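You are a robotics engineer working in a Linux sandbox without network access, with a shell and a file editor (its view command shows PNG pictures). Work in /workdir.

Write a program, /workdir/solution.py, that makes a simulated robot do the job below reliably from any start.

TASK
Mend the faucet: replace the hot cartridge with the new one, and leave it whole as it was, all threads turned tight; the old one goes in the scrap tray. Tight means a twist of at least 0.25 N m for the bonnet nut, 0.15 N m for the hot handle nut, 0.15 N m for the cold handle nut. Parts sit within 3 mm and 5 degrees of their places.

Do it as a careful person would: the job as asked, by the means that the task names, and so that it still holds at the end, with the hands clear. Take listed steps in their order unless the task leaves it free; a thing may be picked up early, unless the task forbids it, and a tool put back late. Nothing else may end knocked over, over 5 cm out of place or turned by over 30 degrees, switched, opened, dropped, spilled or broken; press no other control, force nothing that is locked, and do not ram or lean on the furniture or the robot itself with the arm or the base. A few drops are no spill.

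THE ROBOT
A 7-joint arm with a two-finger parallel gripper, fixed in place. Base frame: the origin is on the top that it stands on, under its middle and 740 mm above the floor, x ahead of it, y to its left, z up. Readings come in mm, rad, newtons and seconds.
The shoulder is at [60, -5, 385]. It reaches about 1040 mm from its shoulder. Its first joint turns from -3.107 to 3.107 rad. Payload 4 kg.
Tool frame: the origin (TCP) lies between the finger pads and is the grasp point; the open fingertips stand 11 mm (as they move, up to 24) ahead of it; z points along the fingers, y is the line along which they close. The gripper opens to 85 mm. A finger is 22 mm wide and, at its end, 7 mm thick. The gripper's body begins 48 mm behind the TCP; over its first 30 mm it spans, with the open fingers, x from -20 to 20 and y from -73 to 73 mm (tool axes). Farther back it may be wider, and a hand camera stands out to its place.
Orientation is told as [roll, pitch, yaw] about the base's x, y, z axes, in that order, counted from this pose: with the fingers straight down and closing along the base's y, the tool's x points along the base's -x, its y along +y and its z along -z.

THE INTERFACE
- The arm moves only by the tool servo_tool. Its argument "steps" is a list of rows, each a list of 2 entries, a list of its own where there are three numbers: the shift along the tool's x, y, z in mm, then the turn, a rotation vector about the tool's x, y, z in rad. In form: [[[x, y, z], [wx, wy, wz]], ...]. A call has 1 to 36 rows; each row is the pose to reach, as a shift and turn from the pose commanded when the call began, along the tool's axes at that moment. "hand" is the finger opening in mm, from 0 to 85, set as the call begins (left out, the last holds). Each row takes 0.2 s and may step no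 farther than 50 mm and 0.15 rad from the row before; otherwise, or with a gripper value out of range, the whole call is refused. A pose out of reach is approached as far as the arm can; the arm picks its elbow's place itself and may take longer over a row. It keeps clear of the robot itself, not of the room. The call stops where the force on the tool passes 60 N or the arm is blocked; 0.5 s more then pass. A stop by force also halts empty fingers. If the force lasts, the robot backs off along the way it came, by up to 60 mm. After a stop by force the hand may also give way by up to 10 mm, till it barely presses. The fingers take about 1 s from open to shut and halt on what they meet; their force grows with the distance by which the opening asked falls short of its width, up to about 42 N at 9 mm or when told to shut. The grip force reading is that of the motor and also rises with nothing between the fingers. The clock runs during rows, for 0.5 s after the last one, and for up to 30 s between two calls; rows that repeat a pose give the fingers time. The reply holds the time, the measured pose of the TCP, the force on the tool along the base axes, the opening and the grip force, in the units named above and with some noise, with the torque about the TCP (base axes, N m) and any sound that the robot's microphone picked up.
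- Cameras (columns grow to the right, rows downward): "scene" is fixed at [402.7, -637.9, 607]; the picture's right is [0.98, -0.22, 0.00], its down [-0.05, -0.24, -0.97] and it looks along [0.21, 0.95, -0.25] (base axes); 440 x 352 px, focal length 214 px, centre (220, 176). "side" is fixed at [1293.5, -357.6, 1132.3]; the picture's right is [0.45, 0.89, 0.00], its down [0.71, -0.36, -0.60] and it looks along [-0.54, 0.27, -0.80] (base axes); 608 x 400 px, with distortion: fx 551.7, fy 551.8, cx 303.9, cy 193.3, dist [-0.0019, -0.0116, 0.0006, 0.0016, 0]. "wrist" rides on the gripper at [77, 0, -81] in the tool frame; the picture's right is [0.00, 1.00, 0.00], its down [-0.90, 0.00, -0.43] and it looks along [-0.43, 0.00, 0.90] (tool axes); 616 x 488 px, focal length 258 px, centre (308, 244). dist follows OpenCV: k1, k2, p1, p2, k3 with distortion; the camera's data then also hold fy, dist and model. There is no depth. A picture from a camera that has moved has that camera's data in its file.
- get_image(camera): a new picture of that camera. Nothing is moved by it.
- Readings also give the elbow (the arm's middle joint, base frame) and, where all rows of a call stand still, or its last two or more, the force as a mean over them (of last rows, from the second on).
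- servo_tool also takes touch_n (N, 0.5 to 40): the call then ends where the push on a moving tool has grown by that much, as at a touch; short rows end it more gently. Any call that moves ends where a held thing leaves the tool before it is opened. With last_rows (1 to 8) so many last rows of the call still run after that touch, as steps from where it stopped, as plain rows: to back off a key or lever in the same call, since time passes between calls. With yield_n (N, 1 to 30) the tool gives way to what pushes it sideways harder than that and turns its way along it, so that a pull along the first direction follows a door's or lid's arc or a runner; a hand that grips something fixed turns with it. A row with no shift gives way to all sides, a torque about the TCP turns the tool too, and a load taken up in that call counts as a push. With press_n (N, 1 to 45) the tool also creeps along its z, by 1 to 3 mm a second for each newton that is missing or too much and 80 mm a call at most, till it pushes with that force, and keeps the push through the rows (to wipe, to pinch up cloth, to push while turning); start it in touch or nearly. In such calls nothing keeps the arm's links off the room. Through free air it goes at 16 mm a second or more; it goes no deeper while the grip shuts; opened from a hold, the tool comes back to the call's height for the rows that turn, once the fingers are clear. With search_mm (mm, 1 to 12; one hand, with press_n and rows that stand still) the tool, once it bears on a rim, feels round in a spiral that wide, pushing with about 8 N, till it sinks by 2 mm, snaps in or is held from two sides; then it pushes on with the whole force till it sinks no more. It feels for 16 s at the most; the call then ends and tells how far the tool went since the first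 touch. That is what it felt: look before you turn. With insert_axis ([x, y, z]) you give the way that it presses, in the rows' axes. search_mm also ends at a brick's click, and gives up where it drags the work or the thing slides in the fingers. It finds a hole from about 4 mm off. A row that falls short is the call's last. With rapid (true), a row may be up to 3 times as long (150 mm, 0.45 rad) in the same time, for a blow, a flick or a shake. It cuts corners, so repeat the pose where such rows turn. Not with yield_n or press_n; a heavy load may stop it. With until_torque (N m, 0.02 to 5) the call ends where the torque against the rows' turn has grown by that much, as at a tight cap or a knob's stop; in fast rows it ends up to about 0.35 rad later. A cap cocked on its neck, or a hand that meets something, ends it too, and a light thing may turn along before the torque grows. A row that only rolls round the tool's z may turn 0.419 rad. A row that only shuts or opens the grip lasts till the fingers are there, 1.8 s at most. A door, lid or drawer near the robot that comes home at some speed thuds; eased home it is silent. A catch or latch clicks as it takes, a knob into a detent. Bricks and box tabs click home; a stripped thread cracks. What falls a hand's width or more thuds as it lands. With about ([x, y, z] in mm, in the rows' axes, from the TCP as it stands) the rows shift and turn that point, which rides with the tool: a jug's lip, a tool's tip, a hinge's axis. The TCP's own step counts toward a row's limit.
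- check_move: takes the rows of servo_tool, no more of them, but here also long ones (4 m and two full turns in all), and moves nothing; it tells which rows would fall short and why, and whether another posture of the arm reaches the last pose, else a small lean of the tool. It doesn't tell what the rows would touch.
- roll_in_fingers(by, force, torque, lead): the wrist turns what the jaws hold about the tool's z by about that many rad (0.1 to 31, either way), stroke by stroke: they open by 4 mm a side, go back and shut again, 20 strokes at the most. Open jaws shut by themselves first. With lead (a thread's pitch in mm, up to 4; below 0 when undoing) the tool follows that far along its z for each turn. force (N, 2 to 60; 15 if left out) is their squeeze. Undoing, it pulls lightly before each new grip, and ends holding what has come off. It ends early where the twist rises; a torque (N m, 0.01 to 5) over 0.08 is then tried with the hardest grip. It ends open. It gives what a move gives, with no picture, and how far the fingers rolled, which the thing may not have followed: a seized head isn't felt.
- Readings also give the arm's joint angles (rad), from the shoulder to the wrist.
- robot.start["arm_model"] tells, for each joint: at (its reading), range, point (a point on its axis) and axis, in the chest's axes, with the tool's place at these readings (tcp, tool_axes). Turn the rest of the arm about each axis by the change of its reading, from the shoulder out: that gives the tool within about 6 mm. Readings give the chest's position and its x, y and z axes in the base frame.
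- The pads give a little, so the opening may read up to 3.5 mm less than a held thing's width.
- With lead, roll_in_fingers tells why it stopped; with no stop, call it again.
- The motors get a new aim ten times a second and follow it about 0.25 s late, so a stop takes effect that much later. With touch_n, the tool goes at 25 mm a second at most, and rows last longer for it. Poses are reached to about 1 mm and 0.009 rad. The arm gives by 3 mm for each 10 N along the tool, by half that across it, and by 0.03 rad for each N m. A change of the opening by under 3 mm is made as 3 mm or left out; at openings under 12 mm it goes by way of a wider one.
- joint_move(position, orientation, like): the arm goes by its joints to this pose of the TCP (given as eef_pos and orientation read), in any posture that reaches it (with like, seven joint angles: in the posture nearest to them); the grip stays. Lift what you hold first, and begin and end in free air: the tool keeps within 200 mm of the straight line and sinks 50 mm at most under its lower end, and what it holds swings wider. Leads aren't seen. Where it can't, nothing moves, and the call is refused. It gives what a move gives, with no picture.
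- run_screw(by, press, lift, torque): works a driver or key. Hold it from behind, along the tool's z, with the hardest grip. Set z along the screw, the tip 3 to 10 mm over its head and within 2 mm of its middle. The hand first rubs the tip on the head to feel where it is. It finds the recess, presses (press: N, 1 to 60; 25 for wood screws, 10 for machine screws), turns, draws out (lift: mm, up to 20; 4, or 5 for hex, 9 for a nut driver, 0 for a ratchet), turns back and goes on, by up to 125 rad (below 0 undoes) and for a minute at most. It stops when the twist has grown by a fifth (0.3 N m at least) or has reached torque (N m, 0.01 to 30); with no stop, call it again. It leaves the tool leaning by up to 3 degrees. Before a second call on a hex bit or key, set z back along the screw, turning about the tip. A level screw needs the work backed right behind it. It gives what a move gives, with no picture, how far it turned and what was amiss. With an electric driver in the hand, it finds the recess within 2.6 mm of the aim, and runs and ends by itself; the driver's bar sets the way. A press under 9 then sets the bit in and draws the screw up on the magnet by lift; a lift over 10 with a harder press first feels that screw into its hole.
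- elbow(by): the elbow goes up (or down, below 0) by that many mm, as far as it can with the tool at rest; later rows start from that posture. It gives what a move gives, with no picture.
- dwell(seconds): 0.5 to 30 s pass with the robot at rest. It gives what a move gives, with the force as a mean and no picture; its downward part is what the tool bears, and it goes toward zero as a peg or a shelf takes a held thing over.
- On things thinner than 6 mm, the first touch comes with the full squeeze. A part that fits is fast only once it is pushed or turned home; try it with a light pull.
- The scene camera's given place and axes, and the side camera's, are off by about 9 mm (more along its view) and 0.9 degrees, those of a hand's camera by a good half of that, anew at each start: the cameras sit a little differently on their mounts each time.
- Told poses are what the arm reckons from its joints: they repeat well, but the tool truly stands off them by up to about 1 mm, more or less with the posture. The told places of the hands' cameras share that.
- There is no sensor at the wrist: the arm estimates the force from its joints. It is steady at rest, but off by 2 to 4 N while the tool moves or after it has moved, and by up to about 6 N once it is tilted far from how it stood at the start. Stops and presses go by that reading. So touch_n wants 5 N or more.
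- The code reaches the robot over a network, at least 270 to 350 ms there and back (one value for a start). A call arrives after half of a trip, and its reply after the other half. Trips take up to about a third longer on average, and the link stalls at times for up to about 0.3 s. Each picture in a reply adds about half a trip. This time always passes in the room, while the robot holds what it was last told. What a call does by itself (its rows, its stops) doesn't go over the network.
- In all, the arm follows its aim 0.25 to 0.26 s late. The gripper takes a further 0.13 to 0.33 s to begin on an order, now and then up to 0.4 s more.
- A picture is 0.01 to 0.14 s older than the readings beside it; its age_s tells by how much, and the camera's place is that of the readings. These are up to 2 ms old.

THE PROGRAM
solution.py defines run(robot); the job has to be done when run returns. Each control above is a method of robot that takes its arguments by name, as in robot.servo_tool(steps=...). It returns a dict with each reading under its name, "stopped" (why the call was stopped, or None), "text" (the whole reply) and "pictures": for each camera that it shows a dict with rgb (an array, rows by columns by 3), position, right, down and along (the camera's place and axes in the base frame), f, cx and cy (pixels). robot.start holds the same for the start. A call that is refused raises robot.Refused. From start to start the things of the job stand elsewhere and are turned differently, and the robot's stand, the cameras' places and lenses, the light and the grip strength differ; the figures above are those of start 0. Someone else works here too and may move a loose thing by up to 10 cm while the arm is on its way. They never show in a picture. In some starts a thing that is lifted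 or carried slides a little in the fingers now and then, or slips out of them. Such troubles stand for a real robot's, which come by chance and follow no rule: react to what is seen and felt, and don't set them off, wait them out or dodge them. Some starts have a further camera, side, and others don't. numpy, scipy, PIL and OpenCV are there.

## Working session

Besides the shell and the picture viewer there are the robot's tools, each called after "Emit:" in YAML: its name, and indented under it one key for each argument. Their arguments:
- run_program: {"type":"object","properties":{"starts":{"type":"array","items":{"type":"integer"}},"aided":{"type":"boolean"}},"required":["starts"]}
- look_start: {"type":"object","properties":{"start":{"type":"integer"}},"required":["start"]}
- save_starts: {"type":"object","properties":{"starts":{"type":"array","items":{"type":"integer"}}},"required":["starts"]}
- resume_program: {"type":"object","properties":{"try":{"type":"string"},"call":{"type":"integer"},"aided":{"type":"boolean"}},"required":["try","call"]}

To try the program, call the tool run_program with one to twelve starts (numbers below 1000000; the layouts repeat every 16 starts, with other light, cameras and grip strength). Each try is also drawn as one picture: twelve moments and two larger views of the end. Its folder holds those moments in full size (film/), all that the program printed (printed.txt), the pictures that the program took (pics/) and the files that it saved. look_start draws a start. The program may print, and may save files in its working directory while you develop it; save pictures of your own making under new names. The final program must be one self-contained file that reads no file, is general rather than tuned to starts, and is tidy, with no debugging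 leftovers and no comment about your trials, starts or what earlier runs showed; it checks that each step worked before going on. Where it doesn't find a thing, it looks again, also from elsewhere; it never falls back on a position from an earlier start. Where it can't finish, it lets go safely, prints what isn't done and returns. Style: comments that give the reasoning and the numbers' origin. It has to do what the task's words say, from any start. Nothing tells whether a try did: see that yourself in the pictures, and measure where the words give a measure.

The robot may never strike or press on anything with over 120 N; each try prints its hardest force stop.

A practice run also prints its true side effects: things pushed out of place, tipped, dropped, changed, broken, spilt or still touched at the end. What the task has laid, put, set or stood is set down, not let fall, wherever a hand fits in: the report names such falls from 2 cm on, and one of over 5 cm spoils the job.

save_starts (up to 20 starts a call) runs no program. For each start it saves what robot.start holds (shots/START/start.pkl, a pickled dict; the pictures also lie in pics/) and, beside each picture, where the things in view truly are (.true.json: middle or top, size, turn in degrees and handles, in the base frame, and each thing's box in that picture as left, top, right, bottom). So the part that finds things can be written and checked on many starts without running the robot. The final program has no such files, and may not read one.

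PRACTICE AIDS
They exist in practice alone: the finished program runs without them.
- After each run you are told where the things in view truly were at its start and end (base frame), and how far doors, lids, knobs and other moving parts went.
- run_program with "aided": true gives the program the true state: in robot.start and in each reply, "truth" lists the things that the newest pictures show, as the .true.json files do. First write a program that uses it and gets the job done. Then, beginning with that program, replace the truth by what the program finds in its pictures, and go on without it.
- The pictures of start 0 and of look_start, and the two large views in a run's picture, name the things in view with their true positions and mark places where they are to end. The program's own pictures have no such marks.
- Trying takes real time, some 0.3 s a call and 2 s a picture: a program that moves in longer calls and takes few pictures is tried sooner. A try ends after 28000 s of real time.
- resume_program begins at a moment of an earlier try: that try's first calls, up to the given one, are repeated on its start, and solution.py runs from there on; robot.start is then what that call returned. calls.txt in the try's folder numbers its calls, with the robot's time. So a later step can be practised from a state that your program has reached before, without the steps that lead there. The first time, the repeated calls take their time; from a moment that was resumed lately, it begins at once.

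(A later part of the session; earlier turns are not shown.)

View /tmp/m_side.png

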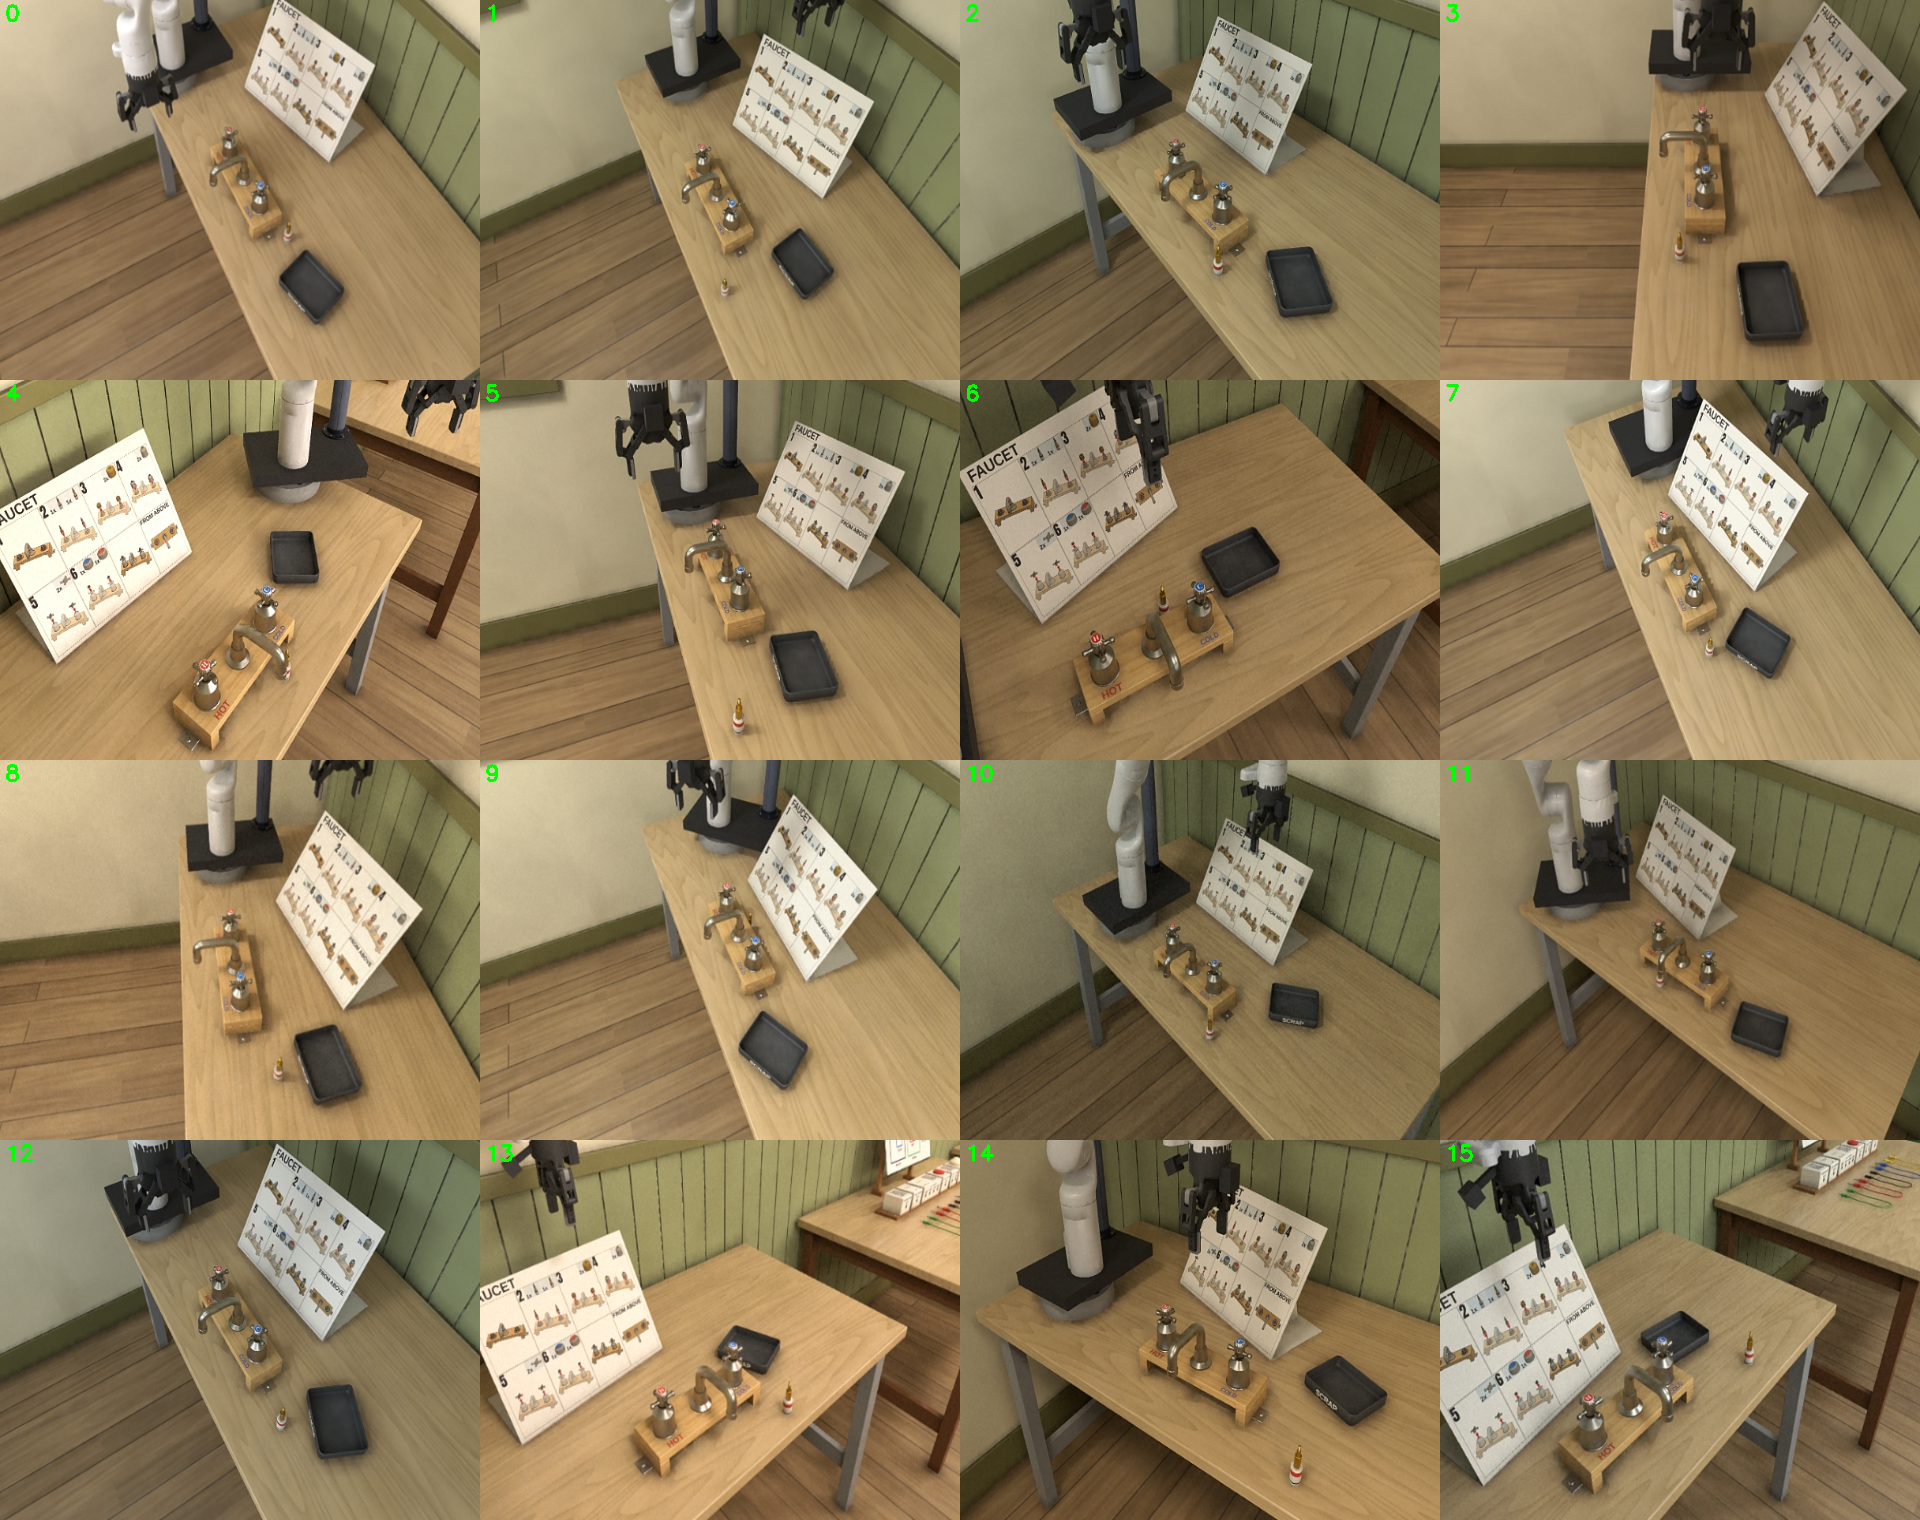

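View /tmp/m_wrist.png

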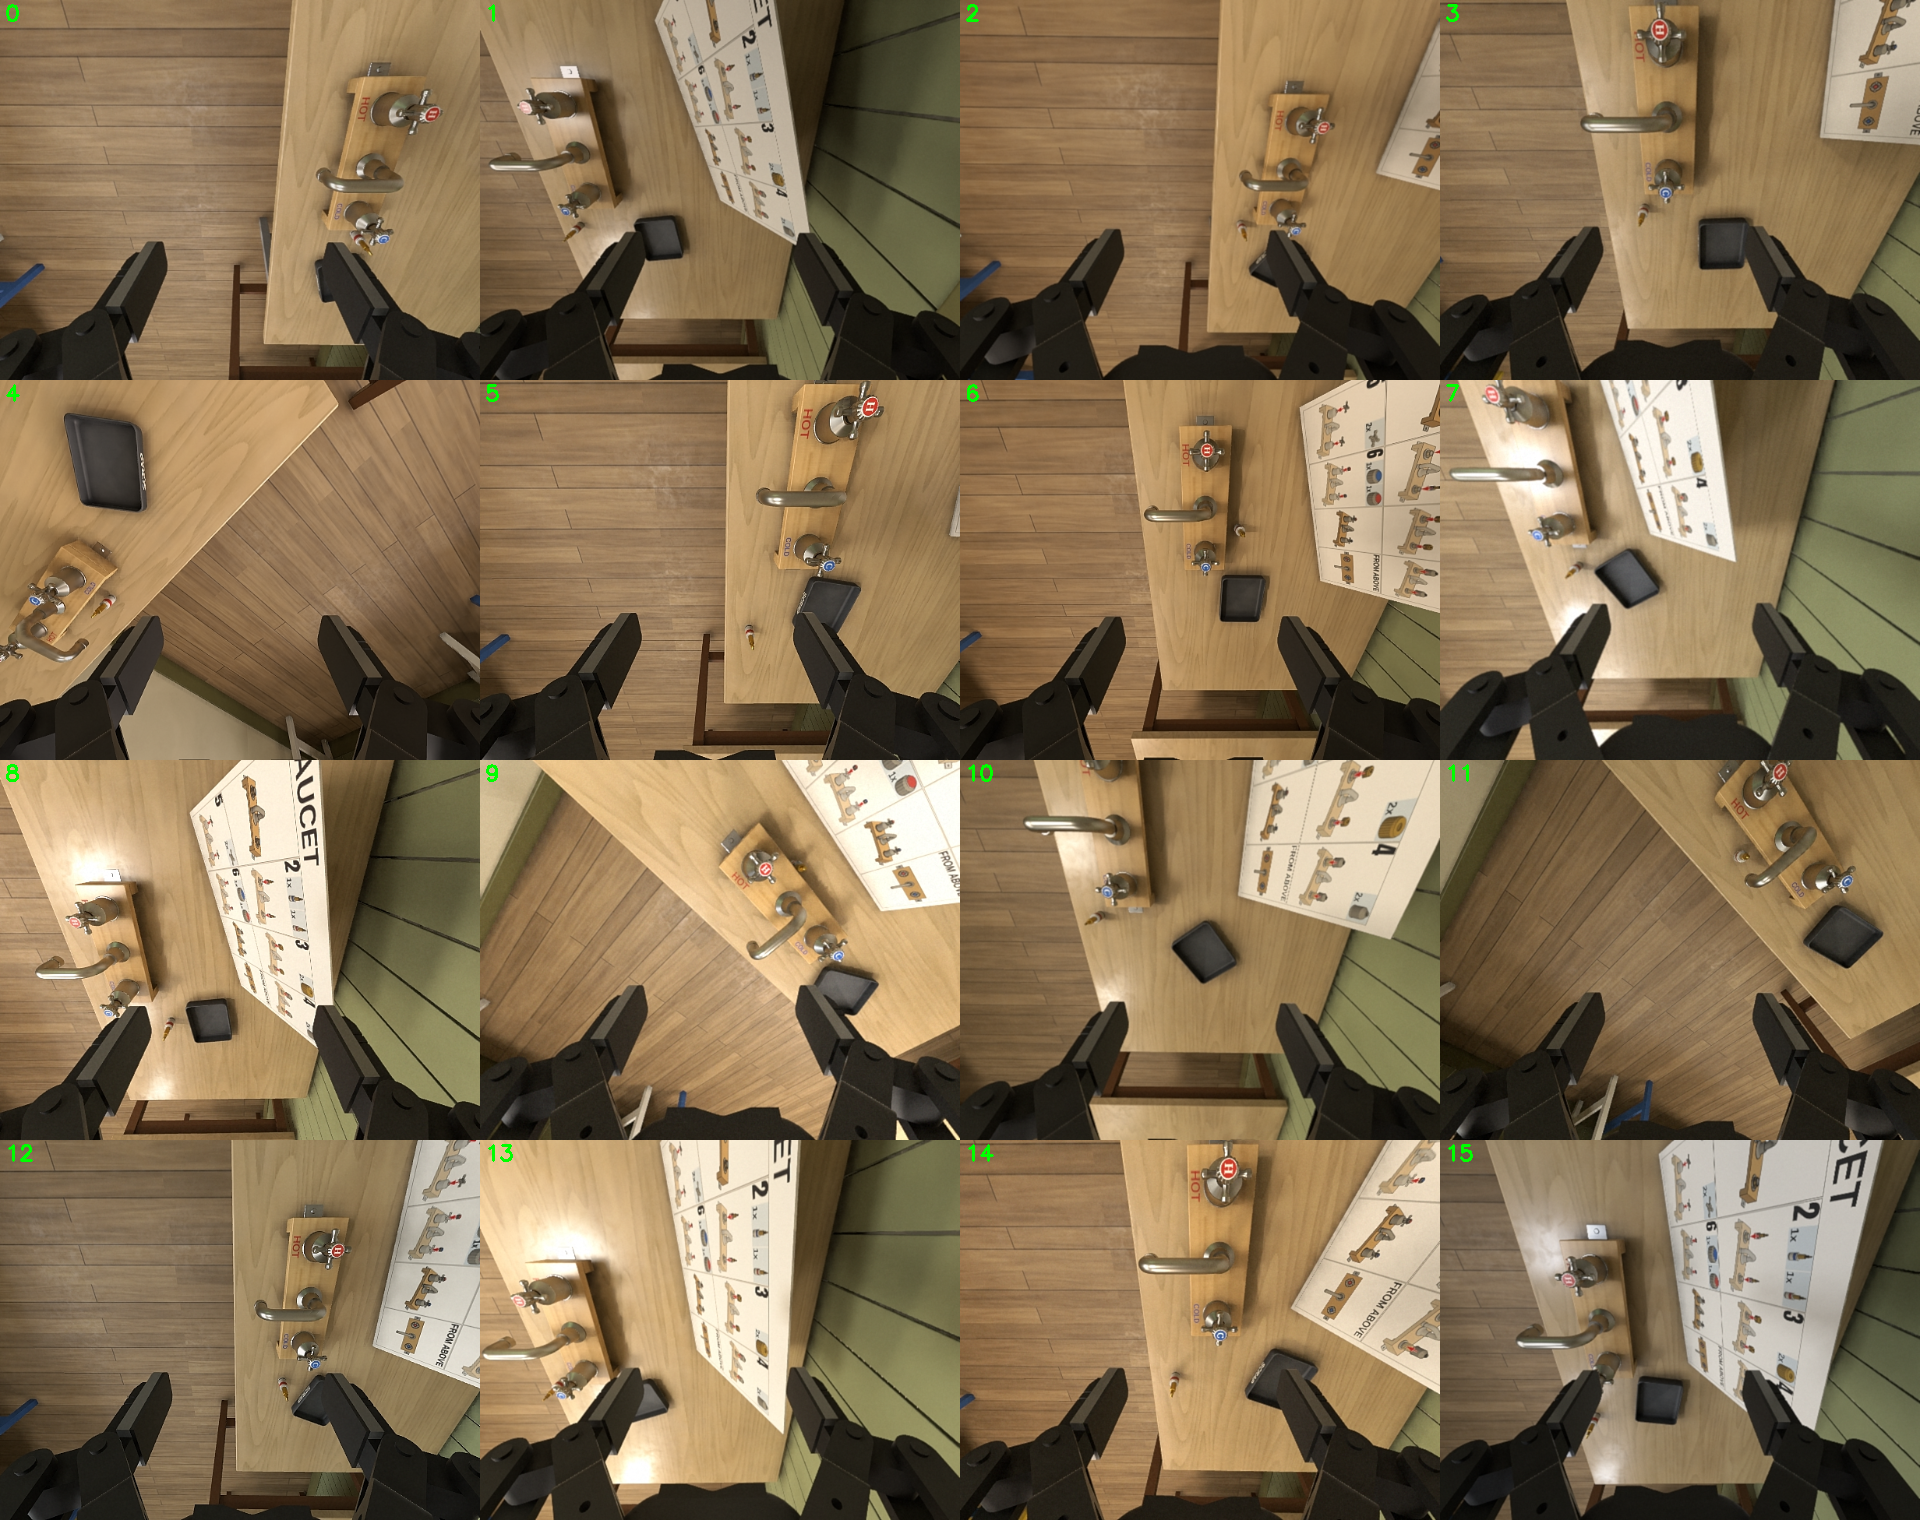

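View /tmp/m_scene.png

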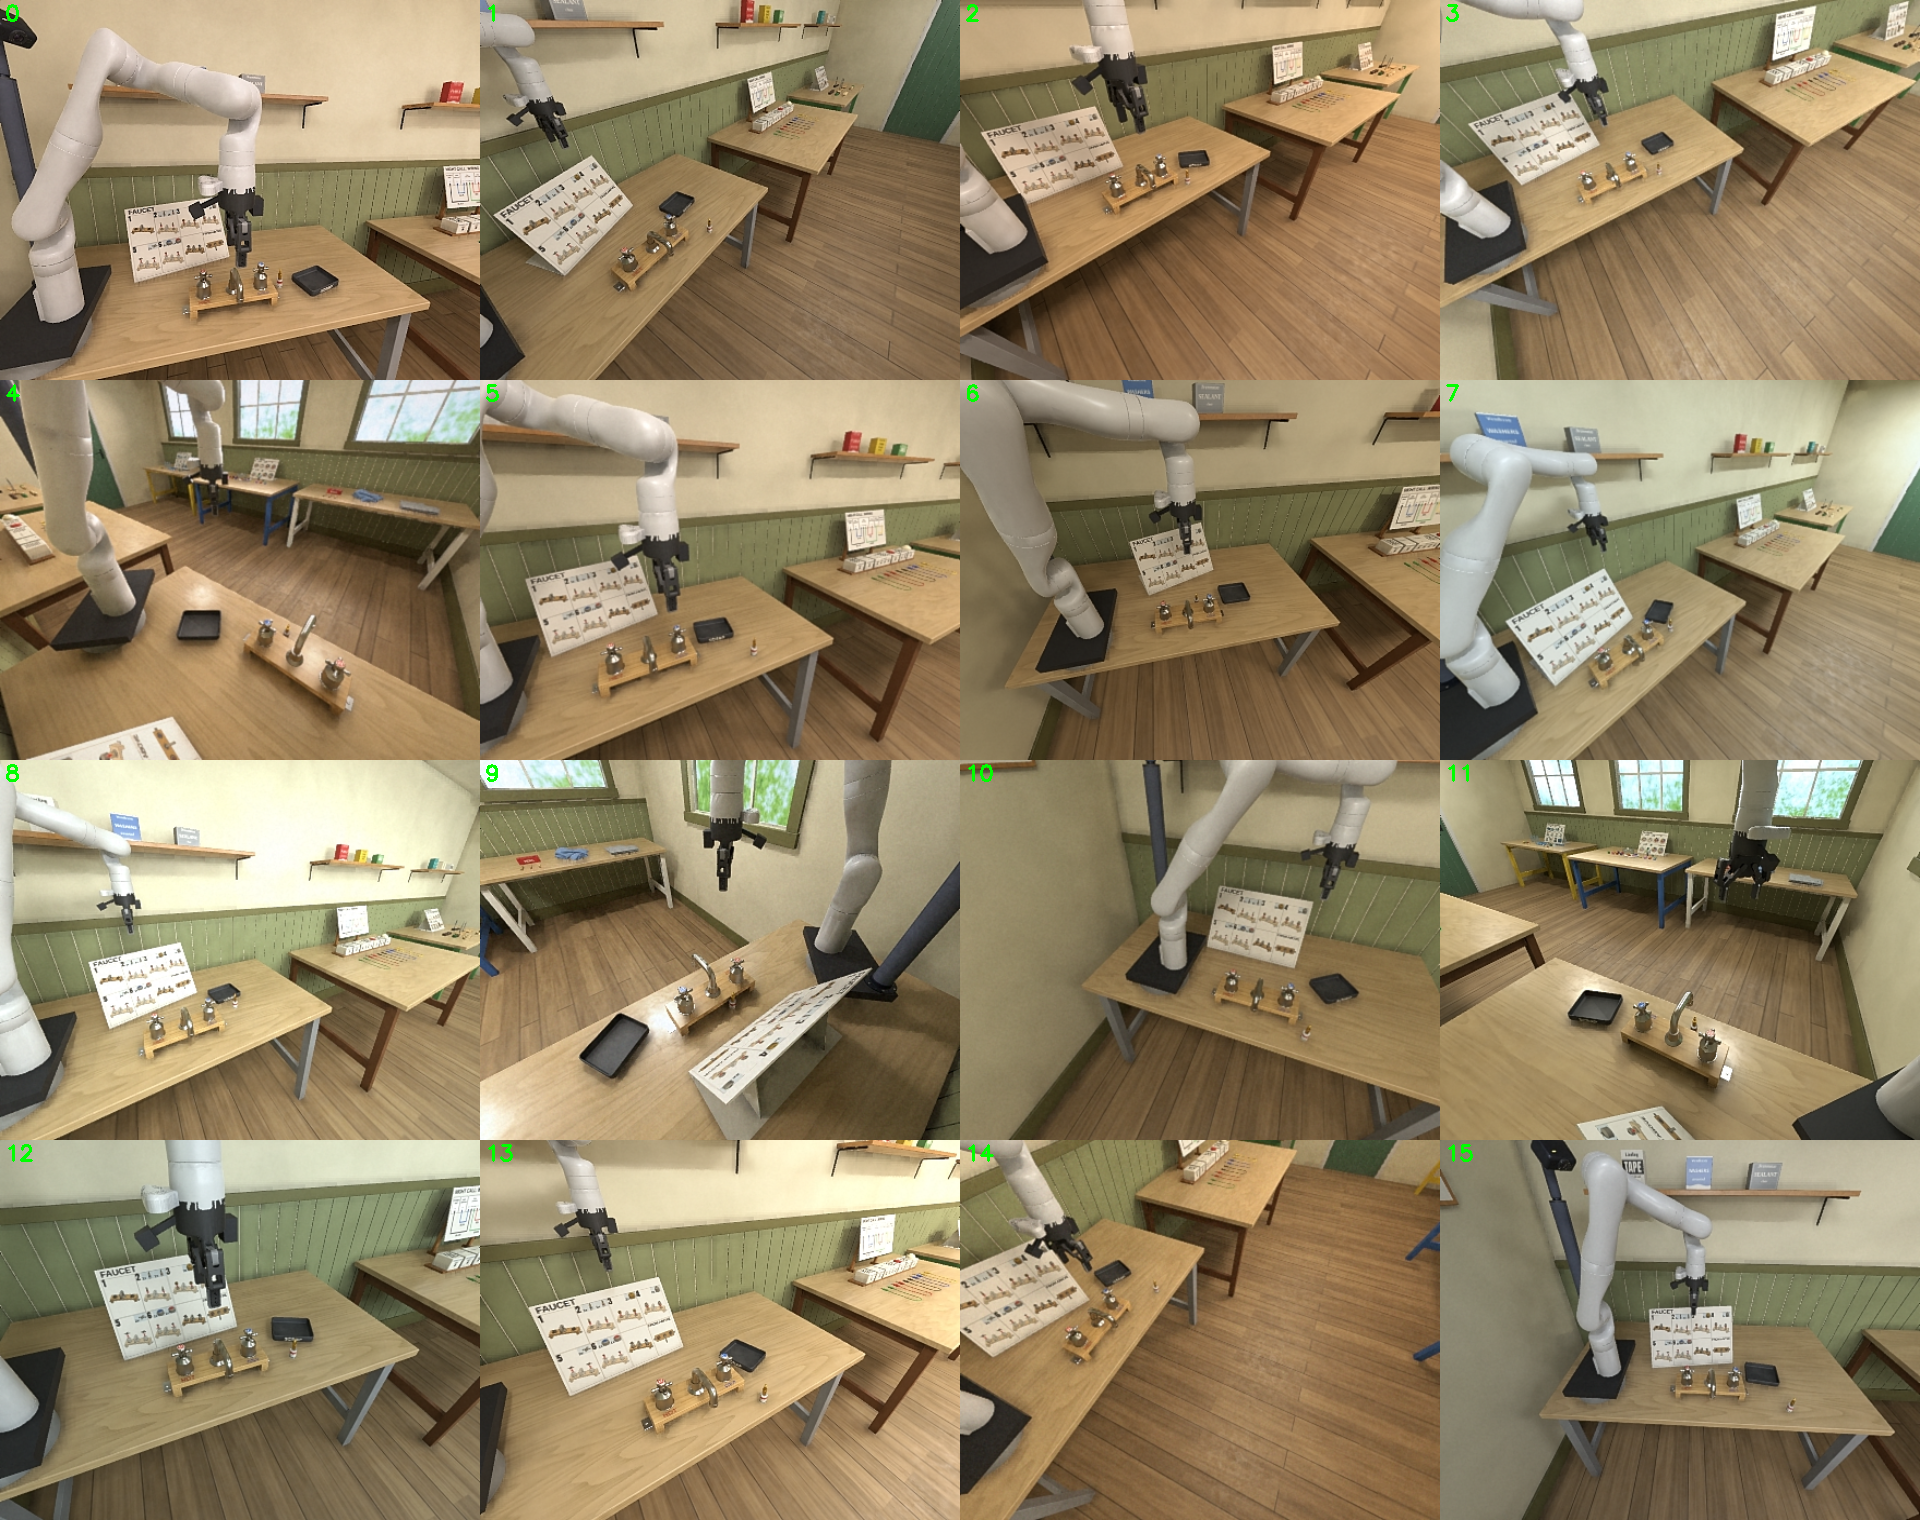

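```bash
cd /workdir && python3 -c "
import pickle,numpy as np
from scipy.spatial.transform import Rotation as Ro
R0=np.diag([-1.,1,-1])
for i in range(16):
    s=pickle.load(open(f'shots/{i}/start.pkl','rb'))
    R=Ro.from_euler('xyz',s['orientation']).as_matrix()@R0
    p=s['pictures']['wrist']
    print(i,np.round(R.T@(p['position']-s['eef_pos']),1),np.round(R.T@p['along'],3),np.round(R.T@p['right'],3),[k for k in p if k not in('rgb','position','right','down','along')])
"
mkdir -p dev && cat > dev/base.py <<'EOF'
import numpy as np, cv2, pickle
from scipy.spatial.transform import Rotation as Rot
R0=np.diag([-1.,1.,-1.])
def rot_of(o): return Rot.from_euler('xyz',o).as_matrix()@R0
def down(yaw): return rot_of([0,0,yaw])
class Arm:
    def __init__(s,robot):
        s.r=robot; s.last=robot.start; s.n=0
    @property
    def p(s): return np.array(s.last['eef_pos'],float)
    @property
    def R(s): return rot_of(s.last['orientation'])
    def call(s,name,**kw):
        s.last=getattr(s.r,name)(**kw)
        l=s.last
        print(name,{k:v for k,v in kw.items() if k!='steps'},'-> t',l.get('time'),l.get('eef_pos'),l.get('orientation'),'F',l.get('contact_force'),'T',l.get('wrist_torque'),'op',l.get('opening'),l.get('grasp_force'),'stop',l.get('stopped'),'j7',l.get('joint angles',[0])[-1], list(l.get('pictures',{})))
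        known=('time','eef_pos','orientation','contact_force','wrist_torque','opening','grasp_force','joint angles','elbow','chest')
        for line in l['text'].split('\n'):
            if not line.startswith(known): print('     |',line)
        return l
    def go(s,p,R=None,step=40,astep=0.13,**kw):
        R=s.R if R is None else R
        while True:
            d=s.R.T@(np.array(p,float)-s.p); w=Rot.from_matrix(s.R.T@R).as_rotvec()
            n=max(1,int(np.ceil(max(np.linalg.norm(d)/step,np.linalg.norm(w)/astep))))
            m=min(n,34)
            rows=[[list(d*(i+1)/n),list(w*(i+1)/n)] for i in range(m)]
            rows.append(rows[-1])
            l=s.call('servo_tool',steps=rows,**kw)
            if m==n or l['stopped']: return l
    def snap(s,name,cam='wrist'):
        l=s.r.get_image(camera=cam)
        pic=l['pictures'][cam]
        cv2.imwrite(f'{name}.png',pic['rgb'][:,:,::-1])
        pickle.dump(dict(pic=pic,eef=s.last['eef_pos'],ori=s.last['orientation'],truth=l.get('truth'),keys=list(l)),open(f'{name}.pkl','wb'))
        return l
def look_R(z,xhint):
    z=np.array(z,float); z/=np.linalg.norm(z)
    x=np.array(xhint,float); x-=z*(x@z); x/=np.linalg.norm(x)
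    return np.c_[x,np.cross(z,x),z]
EOF
cat dev/base.py > solution.py && cat >> solution.py <<'EOF'
def run(robot):
    a=Arm(robot)
    print(robot.start.get('truth'))
    # leaflet close-ups
    a.go([450,0,380],down(np.pi/2))
    a.snap('l0')
    a.go([380,130,300],rot_of([0,-0.3,np.pi/2]))
    a.snap('l1')
    a.go([520,130,300],rot_of([0,-0.3,np.pi/2]))
    a.snap('l2')
    a.go([450,-110,300],down(np.pi/2))
    a.go([449,-110,190],down(np.pi/2))
    a.snap('h0')
    a.go([449,-110,300],down(np.pi/2))
    a.go([786,-204,300],down(0))
    a.go([786,-204,100],down(0))
    a.snap('c0')
    a.go([750,-204,100],down(0))
    a.go([750,-204,60],rot_of([0,-0.4,0]))
    a.snap('c1')
    a.go([750,-204,300],down(0))
EOF
```

```text
0 [ 77.8  -0.5 -81.7] [-0.429 -0.     0.903] [-0.  1. -0.] ['f', 'cx', 'cy', 'age_s']
1 [ 77.7  -0.4 -81.4] [-0.43  -0.001  0.903] [0.    1.    0.001] ['f', 'cx', 'cy', 'age_s']
2 [ 77.5  -0.5 -81.8] [-0.43  -0.001  0.903] [-0.002  1.    -0.   ] ['f', 'cx', 'cy', 'age_s']
3 [ 77.8  -0.1 -81.6] [-0.431  0.001  0.902] [ 0.001  1.    -0.   ] ['f', 'cx', 'cy', 'age_s']
4 [ 77.8  -0.4 -81.7] [-0.43   0.001  0.903] [-0.     1.    -0.001] ['f', 'cx', 'cy', 'age_s']
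5 [ 77.8  -0.5 -81.5] [-0.431  0.     0.902] [0.001 1.    0.   ] ['f', 'cx', 'cy', 'age_s']
6 [ 77.8  -0.3 -81.7] [-0.429  0.001  0.903] [ 0.     1.    -0.001] ['f', 'cx', 'cy', 'age_s']
7 [ 78.   -0.2 -81.9] [-0.43  -0.001  0.903] [-0.001  1.     0.   ] ['f', 'cx', 'cy', 'age_s']
8 [ 77.9  -0.2 -81.3] [-0.431 -0.001  0.903] [0.001 1.    0.002] ['f', 'cx', 'cy', 'age_s']
9 [ 77.4  -0.4 -81.9] [-0.429  0.     0.904] [-0.001  1.    -0.   ] ['f', 'cx', 'cy', 'age_s']
10 [ 77.6  -0.5 -81.7] [-0.43   0.     0.903] [-0.002  1.    -0.001] ['f', 'cx', 'cy', 'age_s']
11 [ 78.   -0.3 -81.7] [-0.43  -0.001  0.903] [-0.     1.     0.001] ['f', 'cx', 'cy', 'age_s']
12 [ 77.7  -0.1 -81.8] [-0.432  0.     0.902] [-0.  1. -0.] ['f', 'cx', 'cy', 'age_s']
13 [ 77.7  -0.2 -81.4] [-0.432  0.     0.902] [-0.001  1.    -0.001] ['f', 'cx', 'cy', 'age_s']
14 [ 78.   -0.3 -81.5] [-0.43  -0.002  0.903] [-0.001  1.     0.002] ['f', 'cx', 'cy', 'age_s']
15 [ 77.8  -0.3 -81.3] [-0.429  0.     0.903] [0.002 1.    0.001] ['f', 'cx', 'cy', 'age_s']
```

Emit:
run_program:
  starts: [1]
  aided: true

```text
start 1: the program ran to its end; ended at 20 s after 17 calls; force stops 0; side effects: none; picture: runs/002_start1/film.png
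truly, at the start (base frame, mm): new cartridge middle [786.0, -204.0, 40.0], turned -87.0 degrees; trim bell middle [449.0, -110.0, 83.0], turned 0.0 degrees; cross handle middle [449.0, -110.0, 121.0], turned 0.0 degrees; trim bell middle [651.0, -110.0, 83.0], turned 0.0 degrees; cross handle middle [651.0, -110.0, 121.0], turned 0.0 degrees; hot handle nut middle [449.0, -110.0, 135.0], turned 0.0 degrees; cold handle nut middle [651.0, -110.0, 135.0], turned 0.0 degrees; scrap tray inside top [828.0, 33.0, 4.0], turned 7.0 degrees; leaflet middle [468.0, 242.0, 133.0], turned 18.0 degrees
truly, at the end (base frame, mm): new cartridge middle [786.0, -204.0, 40.0], turned -87.0 degrees; trim bell middle [449.0, -110.0, 83.0], turned 0.0 degrees; cross handle middle [449.0, -110.0, 121.0], turned 0.0 degrees; trim bell middle [651.0, -110.0, 83.0], turned 0.0 degrees; cross handle middle [651.0, -110.0, 121.0], turned 0.0 degrees; hot handle nut middle [449.0, -110.0, 135.0], turned 0.0 degrees; cold handle nut middle [651.0, -110.0, 135.0], turned 0.0 degrees; scrap tray inside top [828.0, 33.0, 4.0], turned 7.0 degrees; scrap tray middle [828.0, 33.0, 14.0], turned 7.0 degrees; leaflet middle [468.0, 242.0, 133.0], turned 18.0 degrees
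ool's z of: [6.283, 0.0]
servo_tool {} -> t 10.1 [415.4, 119.3, 296.2] [-0.005, -0.281, 1.56] F [0.0, -0.5, 0.5] T [-0.17, 0.18, -0.12] op 85.1 0.1 stop None j7 3.056 []
     | out of reach, approached as far as the arm can: row 1 (row 1: joint 6, 7 at its end (1 is at the shoulder); short by 30.0 mm and 0.035 rad)
     | joints allow a turn about the tool's z of: [6.283, 0.0]
servo_tool {} -> t 11.6 [415.0, 114.8, 296.1] [-0.005, -0.281, 1.56] F [-0.3, -1.1, 0.7] T [-0.01, 0.05, -0.1] op 85.1 0.1 stop None j7 3.068 []
     | out of reach, approached as far as the arm can: row 1 (row 1: joint 6, 7 at its end (1 is at the shoulder); short by 35.0 mm and 0.035 rad)
     | joints allow a turn about the tool's z of: [6.283, 0.0]
servo_tool {} -> t 12.6 [434.2, 97.4, 296.6] [0.005, -0.267, 1.456] F [-0.7, -0.8, 0.1] T [0.1, 0.0, 0.02] op 85.1 0.2 stop None j7 3.058 []
     | out of reach, approached as far as the arm can: row 1 (row 1: joint 6, 7 at its end (1 is at the shoulder); short by 11.0 mm and 0.017 rad)
     | joints allow a turn about the tool's z of: [6.283, 0.0]
servo_tool {} -> t 13.8 [459.4, 76.4, 281.6] [0.017, -0.244, 1.337] F [-1.9, -0.2, -0.1] T [-0.15, -0.12, 0.06] op 85.1 0.1 stop None j7 3.06 []
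     | out of reach, approached as far as the arm can: row 2 (row 2: joint 6, 7 at its end (1 is at the shoulder); short by 41.0 mm and 0.105 rad)
     | joints allow a turn about the tool's z of: [6.283, 0.0]
servo_tool {} -> t 15.8 [514.2, 23.1, 246.2] [0.038, -0.196, 1.067] F [0.4, -0.9, -0.1] T [0.12, 0.11, -0.08] op 85.1 0.1 stop None j7 3.065 []
     | out of reach, approached as far as the arm can: row 3 (row 3: joint 6, 7 at its end (1 is at the shoulder); short by 27.0 mm and 0.07 rad)
     | joints allow a turn about the tool's z of: [6.283, 0.0]
servo_tool {} -> t 17.0 [542.9, -6.6, 221.6] [0.031, -0.224, 0.918] F [0.1, -0.2, 0.6] T [-0.18, 0.13, 0.09] op 85.1 0.1 stop None j7 3.061 []
     | out of reach, approached as far as the arm can: row 2 (row 2: joint 6, 7 at its end (1 is at the shoulder); short by 27.0 mm and 0.07 rad)
     | joints allow a turn about the tool's z of: [6.109, 0.0]
servo_tool {} -> t 19.4 [649.1, -108.7, 261.6] [0.044, -0.101, 0.435] F [-0.5, -0.2, 0.1] T [-0.11, -0.03, -0.11] op 85.1 0.0 stop None j7 3.06 []
     | out of reach, approached as far as the arm can: row 5 (row 5: joint 7 at its end (1 is at the shoulder); short by 33.0 mm and 0.105 rad)
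     | joints allow a turn about the tool's z of: [6.109, 0.0]
```

```bash
cd /workdir && ls runs/002_start1 runs/002_start1/pics && head -c 3500 runs/002_start1/printed.txt && cat runs/002_start1/calls.txt | cut -c1-200 | head -8
```

```text
runs/002_start1:
c0.pkl
c0.png
c1.pkl
c1.png
calls.txt
film
film.png
h0.pkl
h0.png
l0.pkl
l0.png
l1.pkl
l1.png
l2.pkl
l2.png
pics
printed.txt
solution.py

runs/002_start1/pics:
000_scene.json
000_scene.png
000_side.json
000_side.png
000_wrist.json
000_wrist.png
002_wrist.json
002_wrist.png
005_wrist.json
005_wrist.png
007_wrist.json
007_wrist.png
010_wrist.json
010_wrist.png
015_wrist.json
015_wrist.png
019_wrist.json
019_wrist.png
[{'name': 'new cartridge', 'centre': [786.0, -204.0, 40.0], 'size': [22.0, 22.0, 79.0], 'yaw': -87.0, 'tilt': 0, 'foot_top_z': [0.0, 79.0]}, {'name': 'trim bell', 'centre': [449.0, -110.0, 83.0], 'size': [48.0, 48.0, 55.0], 'yaw': 0.0, 'tilt': 0, 'foot_top_z': [55.0, 110.0]}, {'name': 'cross handle', 'centre': [449.0, -110.0, 121.0], 'size': [60.0, 60.0, 14.0], 'yaw': 0.0, 'tilt': 0, 'foot_top_z': [114.0, 128.0]}, {'name': 'trim bell', 'centre': [651.0, -110.0, 83.0], 'size': [48.0, 48.0, 55.0], 'yaw': 0.0, 'tilt': 0, 'foot_top_z': [55.0, 110.0]}, {'name': 'cross handle', 'centre': [651.0, -110.0, 121.0], 'size': [60.0, 60.0, 14.0], 'yaw': 0.0, 'tilt': 0, 'foot_top_z': [114.0, 128.0]}, {'name': 'hot handle nut', 'centre': [449.0, -110.0, 135.0], 'size': [25.0, 25.0, 14.0], 'yaw': 0.0, 'tilt': 0, 'foot_top_z': [128.0, 142.0]}, {'name': 'cold handle nut', 'centre': [651.0, -110.0, 135.0], 'size': [25.0, 25.0, 14.0], 'yaw': 0.0, 'tilt': 0, 'foot_top_z': [128.0, 142.0]}, {'name': 'scrap tray inside', 'top': [828.0, 33.0, 4.0], 'size': [140.0, 110.0], 'yaw': 7.0}, {'name': 'leaflet', 'centre': [468.0, 242.0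, 133.0], 'size': [420.0, 193.0, 265.0], 'yaw': 18.0, 'tilt': 0, 'foot_top_z': [0.0, 265.0]}]
servo_tool {} -> t 3.2 [460.4, 50.7, 390.0] [-0.004, 0.0, 1.194] F [-0.6, -0.8, 0.0] T [0.07, 0.06, -0.09] op 85.1 0.1 stop None j7 3.06 []
     | out of reach, approached as far as the arm can: row 11 (row 11: joint 6, 7 at its end (1 is at the shoulder); short by 19.0 mm and 0.14 rad)
     | joints allow a turn about the tool's z of: [6.283, 0.0]
servo_tool {} -> t 5.6 [379.1, 130.0, 299.8] [0.0, -0.302, 1.574] F [-0.2, -1.0, 0.0] T [0.07, -0.06, -0.04] op 85.1 0.0 stop None j7 3.061 []
     | joints allow a turn about the tool's z of: [6.283, 0.0]
servo_tool {} -> t 7.5 [416.4, 130.9, 300.4] [0.0, -0.302, 1.567] F [-0.3, -0.8, 1.6] T [-0.12, 0.02, -0.07] op 85.1 0.0 stop None j7 3.058 []
     | out of reach, approached as far as the arm can: row 2 (row 2: joint 6, 7 at its end (1 is at the shoulder); short by 33.0 mm and 0.0 rad)
     | joints allow a turn about the tool's z of: [6.283, 0.0]
servo_tool {} -> t 9.0 [416.5, 127.1, 300.4] [-0.002, -0.3, 1.567] F [-0.1, -0.7, 0.8] T [-0.09, 0.1, 0.02] op 85.1 0.1 stop None j7 3.063 []
     | out of reach, approached as far as the arm can: row 1 (row 1: joint 6, 7 at its end (1 is at the shoulder); short by 31.0 mm and 0.035 rad)
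     | joints allow a turn about the tool's z of: [6.283, 0.0]
servo_tool {} -> t 10.1 [415.4, 119.3, 296.2] [-0.005, -0.281, 1.56] F [0.0, -0.5, 0.5] T [-0.17, 0.18, -0.12] op 85.1 0.1 stop None j7 3.056 []
     | out of reach, approached as far as the arm can: row 1 (row 1: joint 6, 7 at its end (1 is at the shoulder); short by 30.0 mm and 0.035 rad)
     | joints allow a turn about the tool's z of: [6.283, 0.0]
servo_tool {} -> t 11.6 [415.0, 114.8, 296.1] [-0.005, -0.281, 1.56] F [-0.3, -1.1, 0.7] T [-0.01, 0.05, -0.1] op 85.1 0.1 stop None j7 3.068 []
     | out of reach, approached as far as the arm can: row 1 (row 1: joint 6, 7 at its end (1 is at the shoulder); short by 35.0 mm and 0.035 rad)
     | joints allow a turn about the tool's z of: [6.283, 0.0]
servo_tool {} -> t 12.6 [434.2, 97.4, 296.6] [0.005, -0.267, 1.456] F [-0.7, -0.8, 0.1] T [0.1, 0.0, 0.02] op 85.1 0.2 stop None j7 3.058 []
     | out of reach, approached as far as the arm can: row 1 (row 1: joint 6, 7 at its end (1 is at the shoulder); short by 11.0 mm and 0.017 rad)
     | joints allow a turn ab1 3.2 s servo_tool
2 3.6 s get_image
3 5.6 s servo_tool
4 5.9 s get_image
5 7.5 s servo_tool
6 7.8 s get_image
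7 9.0 s servo_tool
8 10.1 s servo_tool
```

View /workdir/runs/002_start1/l1.png

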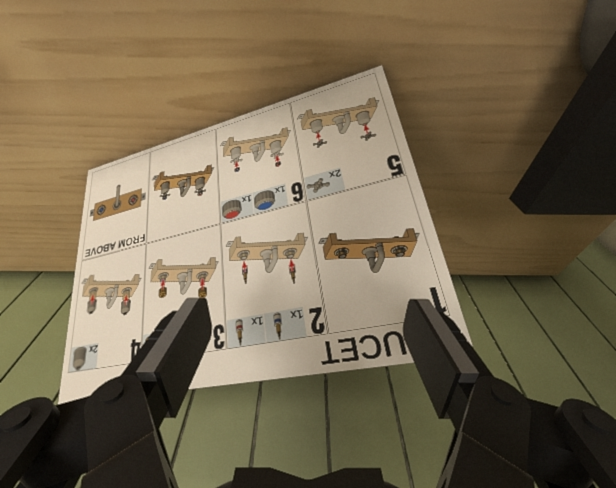

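```bash
cd /workdir && cat > dev/base.py <<'EOF'
import numpy as np, cv2, pickle
from scipy.spatial.transform import Rotation as Rot
R0=np.diag([-1.,1.,-1.])
def rot_of(o): return Rot.from_euler('xyz',o).as_matrix()@R0
def down(yaw): return rot_of([0,0,yaw])
def wrap(a): return (a+np.pi)%(2*np.pi)-np.pi
def az(p): return np.arctan2(p[1],p[0]-60)
class Arm:
    def __init__(s,robot):
        s.r=robot; s.last=robot.start; s.n=0
    @property
    def p(s): return np.array(s.last['eef_pos'],float)
    @property
    def R(s): return rot_of(s.last['orientation'])
    @property
    def yaw(s): return s.last['orientation'][2]
    @property
    def j7(s): return s.last['joint angles'][6]
    def call(s,name,**kw):
        s.last=getattr(s.r,name)(**kw)
        l=s.last; s.n+=1
        print(s.n,name[:5],' '.join(f'{k}={v}' for k,v in kw.items() if k!='steps'),'t',l.get('time'),l.get('eef_pos'),l.get('orientation'),'F',l.get('contact_force'),'T',l.get('wrist_torque'),'op',l.get('opening'),l.get('grasp_force'),l.get('stopped') or '','j7',l.get('joint angles',[0])[-1])
        known=('time','eef_pos','orientation','contact_force','wrist_torque','opening','grasp_force','joint angles','elbow','chest','joints allow')
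        for line in l['text'].split('\n'):
            if not line.startswith(known): print('     |',line)
        return l
    def go(s,p,yaw=None,pitch=0,step=40,astep=0.13,**kw):
        p=np.array(p,float)
        yaw=s.yaw if yaw is None else yaw
        dy=wrap(yaw-s.yaw)
        j=s.j7+dy-wrap(az(p)-az(s.p))
        dy+=wrap(j)-j
        p0=s.p; o0=np.array(s.last['orientation']); o1=np.array([0,pitch,o0[2]+dy])
        n=max(1,int(np.ceil(max(np.linalg.norm(p-p0)/step,np.linalg.norm(o1-o0)/astep))))
        i=0
        while i<n:
            m=min(n-i,22)
            rows=[]
            for k in range(i+1,i+m+1):
                rows.append([list(s.R.T@(p0+(p-p0)*k/n-s.p)),list(Rot.from_matrix(s.R.T@rot_of(o0+(o1-o0)*k/n)).as_rotvec())])
            i+=m
            rows.append(rows[-1])
            l=s.call('servo_tool',steps=rows,**kw)
            if l['stopped']: break
        return l
    def rel(s,d,turn=0,n=1,hold=0,**kw):
        d=np.array(d,float)
        rows=[[list(d*k/n),[0,0,turn*k/n]] for k in range(1,n+1)]
        return s.call('servo_tool',steps=rows+[rows[-1]]*hold,**kw)
    def hand(s,w): return s.call('servo_tool',steps=[[[0,0,0],[0,0,0]]],hand=w)
    def snap(s,name,cam='wrist'):
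        l=s.r.get_image(camera=cam); s.n+=1
        pic=l['pictures'][cam]
        cv2.imwrite(f'{name}.png',pic['rgb'][:,:,::-1])
        pickle.dump(dict(pic=pic,eef=s.last['eef_pos'],ori=s.last['orientation'],truth=l.get('truth'),keys=list(l)),open(f'{name}.pkl','wb'))
        return l
    def truth(s,l=None,names=None):
        for t in (l or s.last).get('truth') or []:
            if 'centre' in t and t['name'] not in('leaflet','scrap tray') and (names is None or any(n in t['name'] for n in names)): print('    T',t['name'],t['centre'],t['size'],t['yaw'],t['tilt'],t['foot_top_z'])
EOF
cat > dev/mont.py <<'EOF'
import sys,cv2,numpy as np
# usage: mont.py out cols scale [x0,y0,x1,y1|-] files...
out,cols,sc,crop=sys.argv[1],int(sys.argv[2]),float(sys.argv[3]),sys.argv[4]
ims=[]
for f in sys.argv[5:]:
    im=cv2.imread(f)
    if crop!='-':
        x0,y0,x1,y1=map(int,crop.split(',')); im=im[y0:y1,x0:x1]
    im=cv2.resize(im,None,fx=sc,fy=sc,interpolation=cv2.INTER_CUBIC if sc>1 else cv2.INTER_AREA)
    cv2.putText(im,f.split('/')[-1][:-4],(3,14),0,0.5,(0,255,0),1)
    ims.append(im)
H=max(i.shape[0] for i in ims);W=max(i.shape[1] for i in ims)
ims=[cv2.copyMakeBorder(i,0,H-i.shape[0],0,W-i.shape[1],0) for i in ims]
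while len(ims)%cols: ims.append(np.zeros_like(ims[0]))
cv2.imwrite(out,np.vstack([np.hstack(ims[i:i+cols]) for i in range(0,len(ims),cols)]))
EOF
cat dev/base.py > solution.py && cat >> solution.py <<'EOF'
def run(robot):
    a=Arm(robot)
    a.go([747,84,300],np.pi/2)
    a.go([747,84,110])
    a.snap('c0')
    a.go([747,84,150],np.pi)
    a.go([800,84,60],np.pi,-0.5)
    a.snap('c1')
    a.go([800,84,150],np.pi)
    a.go([747,150,150],-np.pi/2)
    a.go([747,130,50],-np.pi/2,-0.6)
    a.snap('c2')
    a.go([747,130,250],-np.pi/2)
    a.go([449,40,250],np.pi/2)
    a.go([449,40,190],np.pi/2)
    a.snap('h0')
    a.snap('s0','scene')
    a.snap('s1','side')
    a.go([449,40,152.5],hand=45)
    a.snap('h1')
    a.hand(0)
    l=a.call('roll_in_fingers',by=-12,force=40,lead=-1.5)
    print({k:v for k,v in l.items() if k not in('truth','pictures','text')})
    a.truth(a.snap('h2'))
EOF
```

```text
(no output)
```

Emit:
run_program:
  starts: [0]
  aided: true

```text
start 0: the program ran to its end; ended at 100 s after 22 calls; force stops 0; side effects: none; picture: runs/003_start0/film.png
truly, at the start (base frame, mm): new cartridge middle [747.0, 84.0, 40.0], turned 94.0 degrees; trim bell middle [449.0, 40.0, 83.0], turned 0.0 degrees; cross handle middle [449.0, 40.0, 121.0], turned 0.0 degrees; trim bell middle [651.0, 40.0, 83.0], turned 0.0 degrees; cross handle middle [651.0, 40.0, 121.0], turned 0.0 degrees; hot handle nut middle [449.0, 40.0, 135.0], turned 0.0 degrees; cold handle nut middle [651.0, 40.0, 135.0], turned 0.0 degrees; scrap tray inside top [894.0, 72.0, 4.0], turned 15.0 degrees
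truly, at the end (base frame, mm): new cartridge middle [747.0, 84.0, 40.0], turned 94.0 degrees; trim bell middle [449.0, 40.0, 83.0], turned 0.0 degrees; cross handle middle [449.0, 40.0, 121.0], turned 0.0 degrees; trim bell middle [651.0, 40.0, 83.0], turned 0.0 degrees; cross handle middle [651.0, 40.0, 121.0], turned 0.0 degrees; hot handle nut middle [449.0, 40.0, 136.0], turned -33.0 degrees; cold handle nut middle [651.0, 40.0, 135.0], turned 0.0 degrees; scrap tray inside top [894.0, 72.0, 4.0], turned 15.0 degrees; leaflet middle [370.0, 375.0, 133.0], turned 15.0 degrees
0 mm and 0.017 rad)
8 servo  t 17.0 [746.2, 150.5, 150.5] [0.001, -0.004, -1.567] F [1.2, -1.0, 0.2] T [0.18, 0.06, -0.03] op 85.2 0.1  j7 1.321
9 servo  t 18.9 [746.1, 134.7, 76.2] [0.007, -0.436, -1.576] F [0.1, 0.4, -1.4] T [-0.25, 0.1, 0.16] op 85.2 0.1  j7 1.21
     | out of reach, approached as far as the arm can: row 4 (row 4: joint 4 at its end (1 is at the shoulder); short by 7.0 mm and 0.035 rad)
11 servo  t 21.8 [747.3, 129.6, 250.2] [-0.003, -0.002, -1.569] F [-1.2, 0.0, -0.5] T [0.06, -0.19, 0.02] op 85.2 0.1  j7 1.375
12 servo  t 27.3 [485.2, 50.9, 249.2] [-0.002, -0.002, 1.948] F [-0.1, -0.7, -1.1] T [0.17, -0.05, 0.07] op 85.2 0.1  j7 -0.995
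13 servo  t 29.0 [448.7, 40.1, 250.4] [-0.004, 0.002, 1.572] F [-0.1, 0.9, 0.5] T [0.06, -0.05, 0.03] op 85.2 0.1  j7 -1.293
14 servo  t 30.5 [448.4, 40.4, 189.8] [0.0, 0.002, 1.574] F [-1.8, 0.4, -1.0] T [0.01, -0.28, 0.08] op 85.2 0.0  j7 -1.194
18 servo hand=45 t 33.2 [448.6, 39.3, 152.1] [0.007, 0.0, 1.574] F [-0.4, 0.8, 0.8] T [-0.18, -0.08, 0.01] op 45.2 0.0  j7 -1.129
20 servo hand=0 t 35.4 [449.6, 39.3, 152.4] [0.005, 0.0, 1.575] F [1.4, 0.8, 0.6] T [-0.1, -0.17, -0.02] op 24.8 42.1  j7 -1.129
     | mean force: [0.54, 0.82, 0.62]
21 roll_ by=-12 force=40 lead=-1.5 t 99.1 [450.1, 40.3, 155.1] [-0.014, 0.0, -2.138] F [-1.2, 0.2, -1.8] T [0.05, -0.18, 0.04] op 38.0 0.0  j7 0.663
     | mean force: [-1.12, 0.19, -1.75]
     | fingers rolled: -12.008
     | strokes: 5
{'stopped': None, 'time': 99.1, 'eef_pos': [450.1, 40.3, 155.1], 'orientation': [-0.014, 0.0, -2.138], 'contact_force': [-1.2, 0.2, -1.8], 'mean force': [-1.12, 0.19, -1.75], 'wrist_torque': [0.05, -0.18, 0.04], 'opening': 38.0, 'grasp_force': 0.0, 'joint angles': [-0.089, 0.611, -0.255, 2.005, 0.257, 0.565, 0.663], 'elbow': [299.1, -26.9, 730.0], 'chest position': [-0.0, 0.0, 384.9], 'chest axes': [[1.0, 0.0, 0.0], [0.0, 1.0, 0.0], [0.0, 0.0, 1.0]], 'fingers rolled': -12.008, 'strokes': 5}
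    T new cartridge [747.0, 84.0, 40.0] [22.0, 22.0, 79.0] 94.0 0 [0.0, 79.0]
    T trim bell [449.0, 40.0, 83.0] [48.0, 48.0, 55.0] 0.0 0 [55.0, 110.0]
    T cross handle [449.0, 40.0, 121.0] [60.0, 60.0, 14.0] 0.0 0 [114.0, 128.0]
    T trim bell [651.0, 40.0, 83.0] [48.0, 48.0, 55.0] 0.0 0 [55.0, 110.0]
    T cross handle [651.0, 40.0, 121.0] [60.0, 60.0, 14.0] 0.0 0 [114.0, 128.0]
    T hot handle nut [449.0, 40.0, 136.0] [25.0, 25.0, 14.0] -33.0 0 [129.0, 143.0]
    T cold handle nut [651.0, 40.0, 135.0] [25.0, 25.0, 14.0] 0.0 0 [128.0, 142.0]
```

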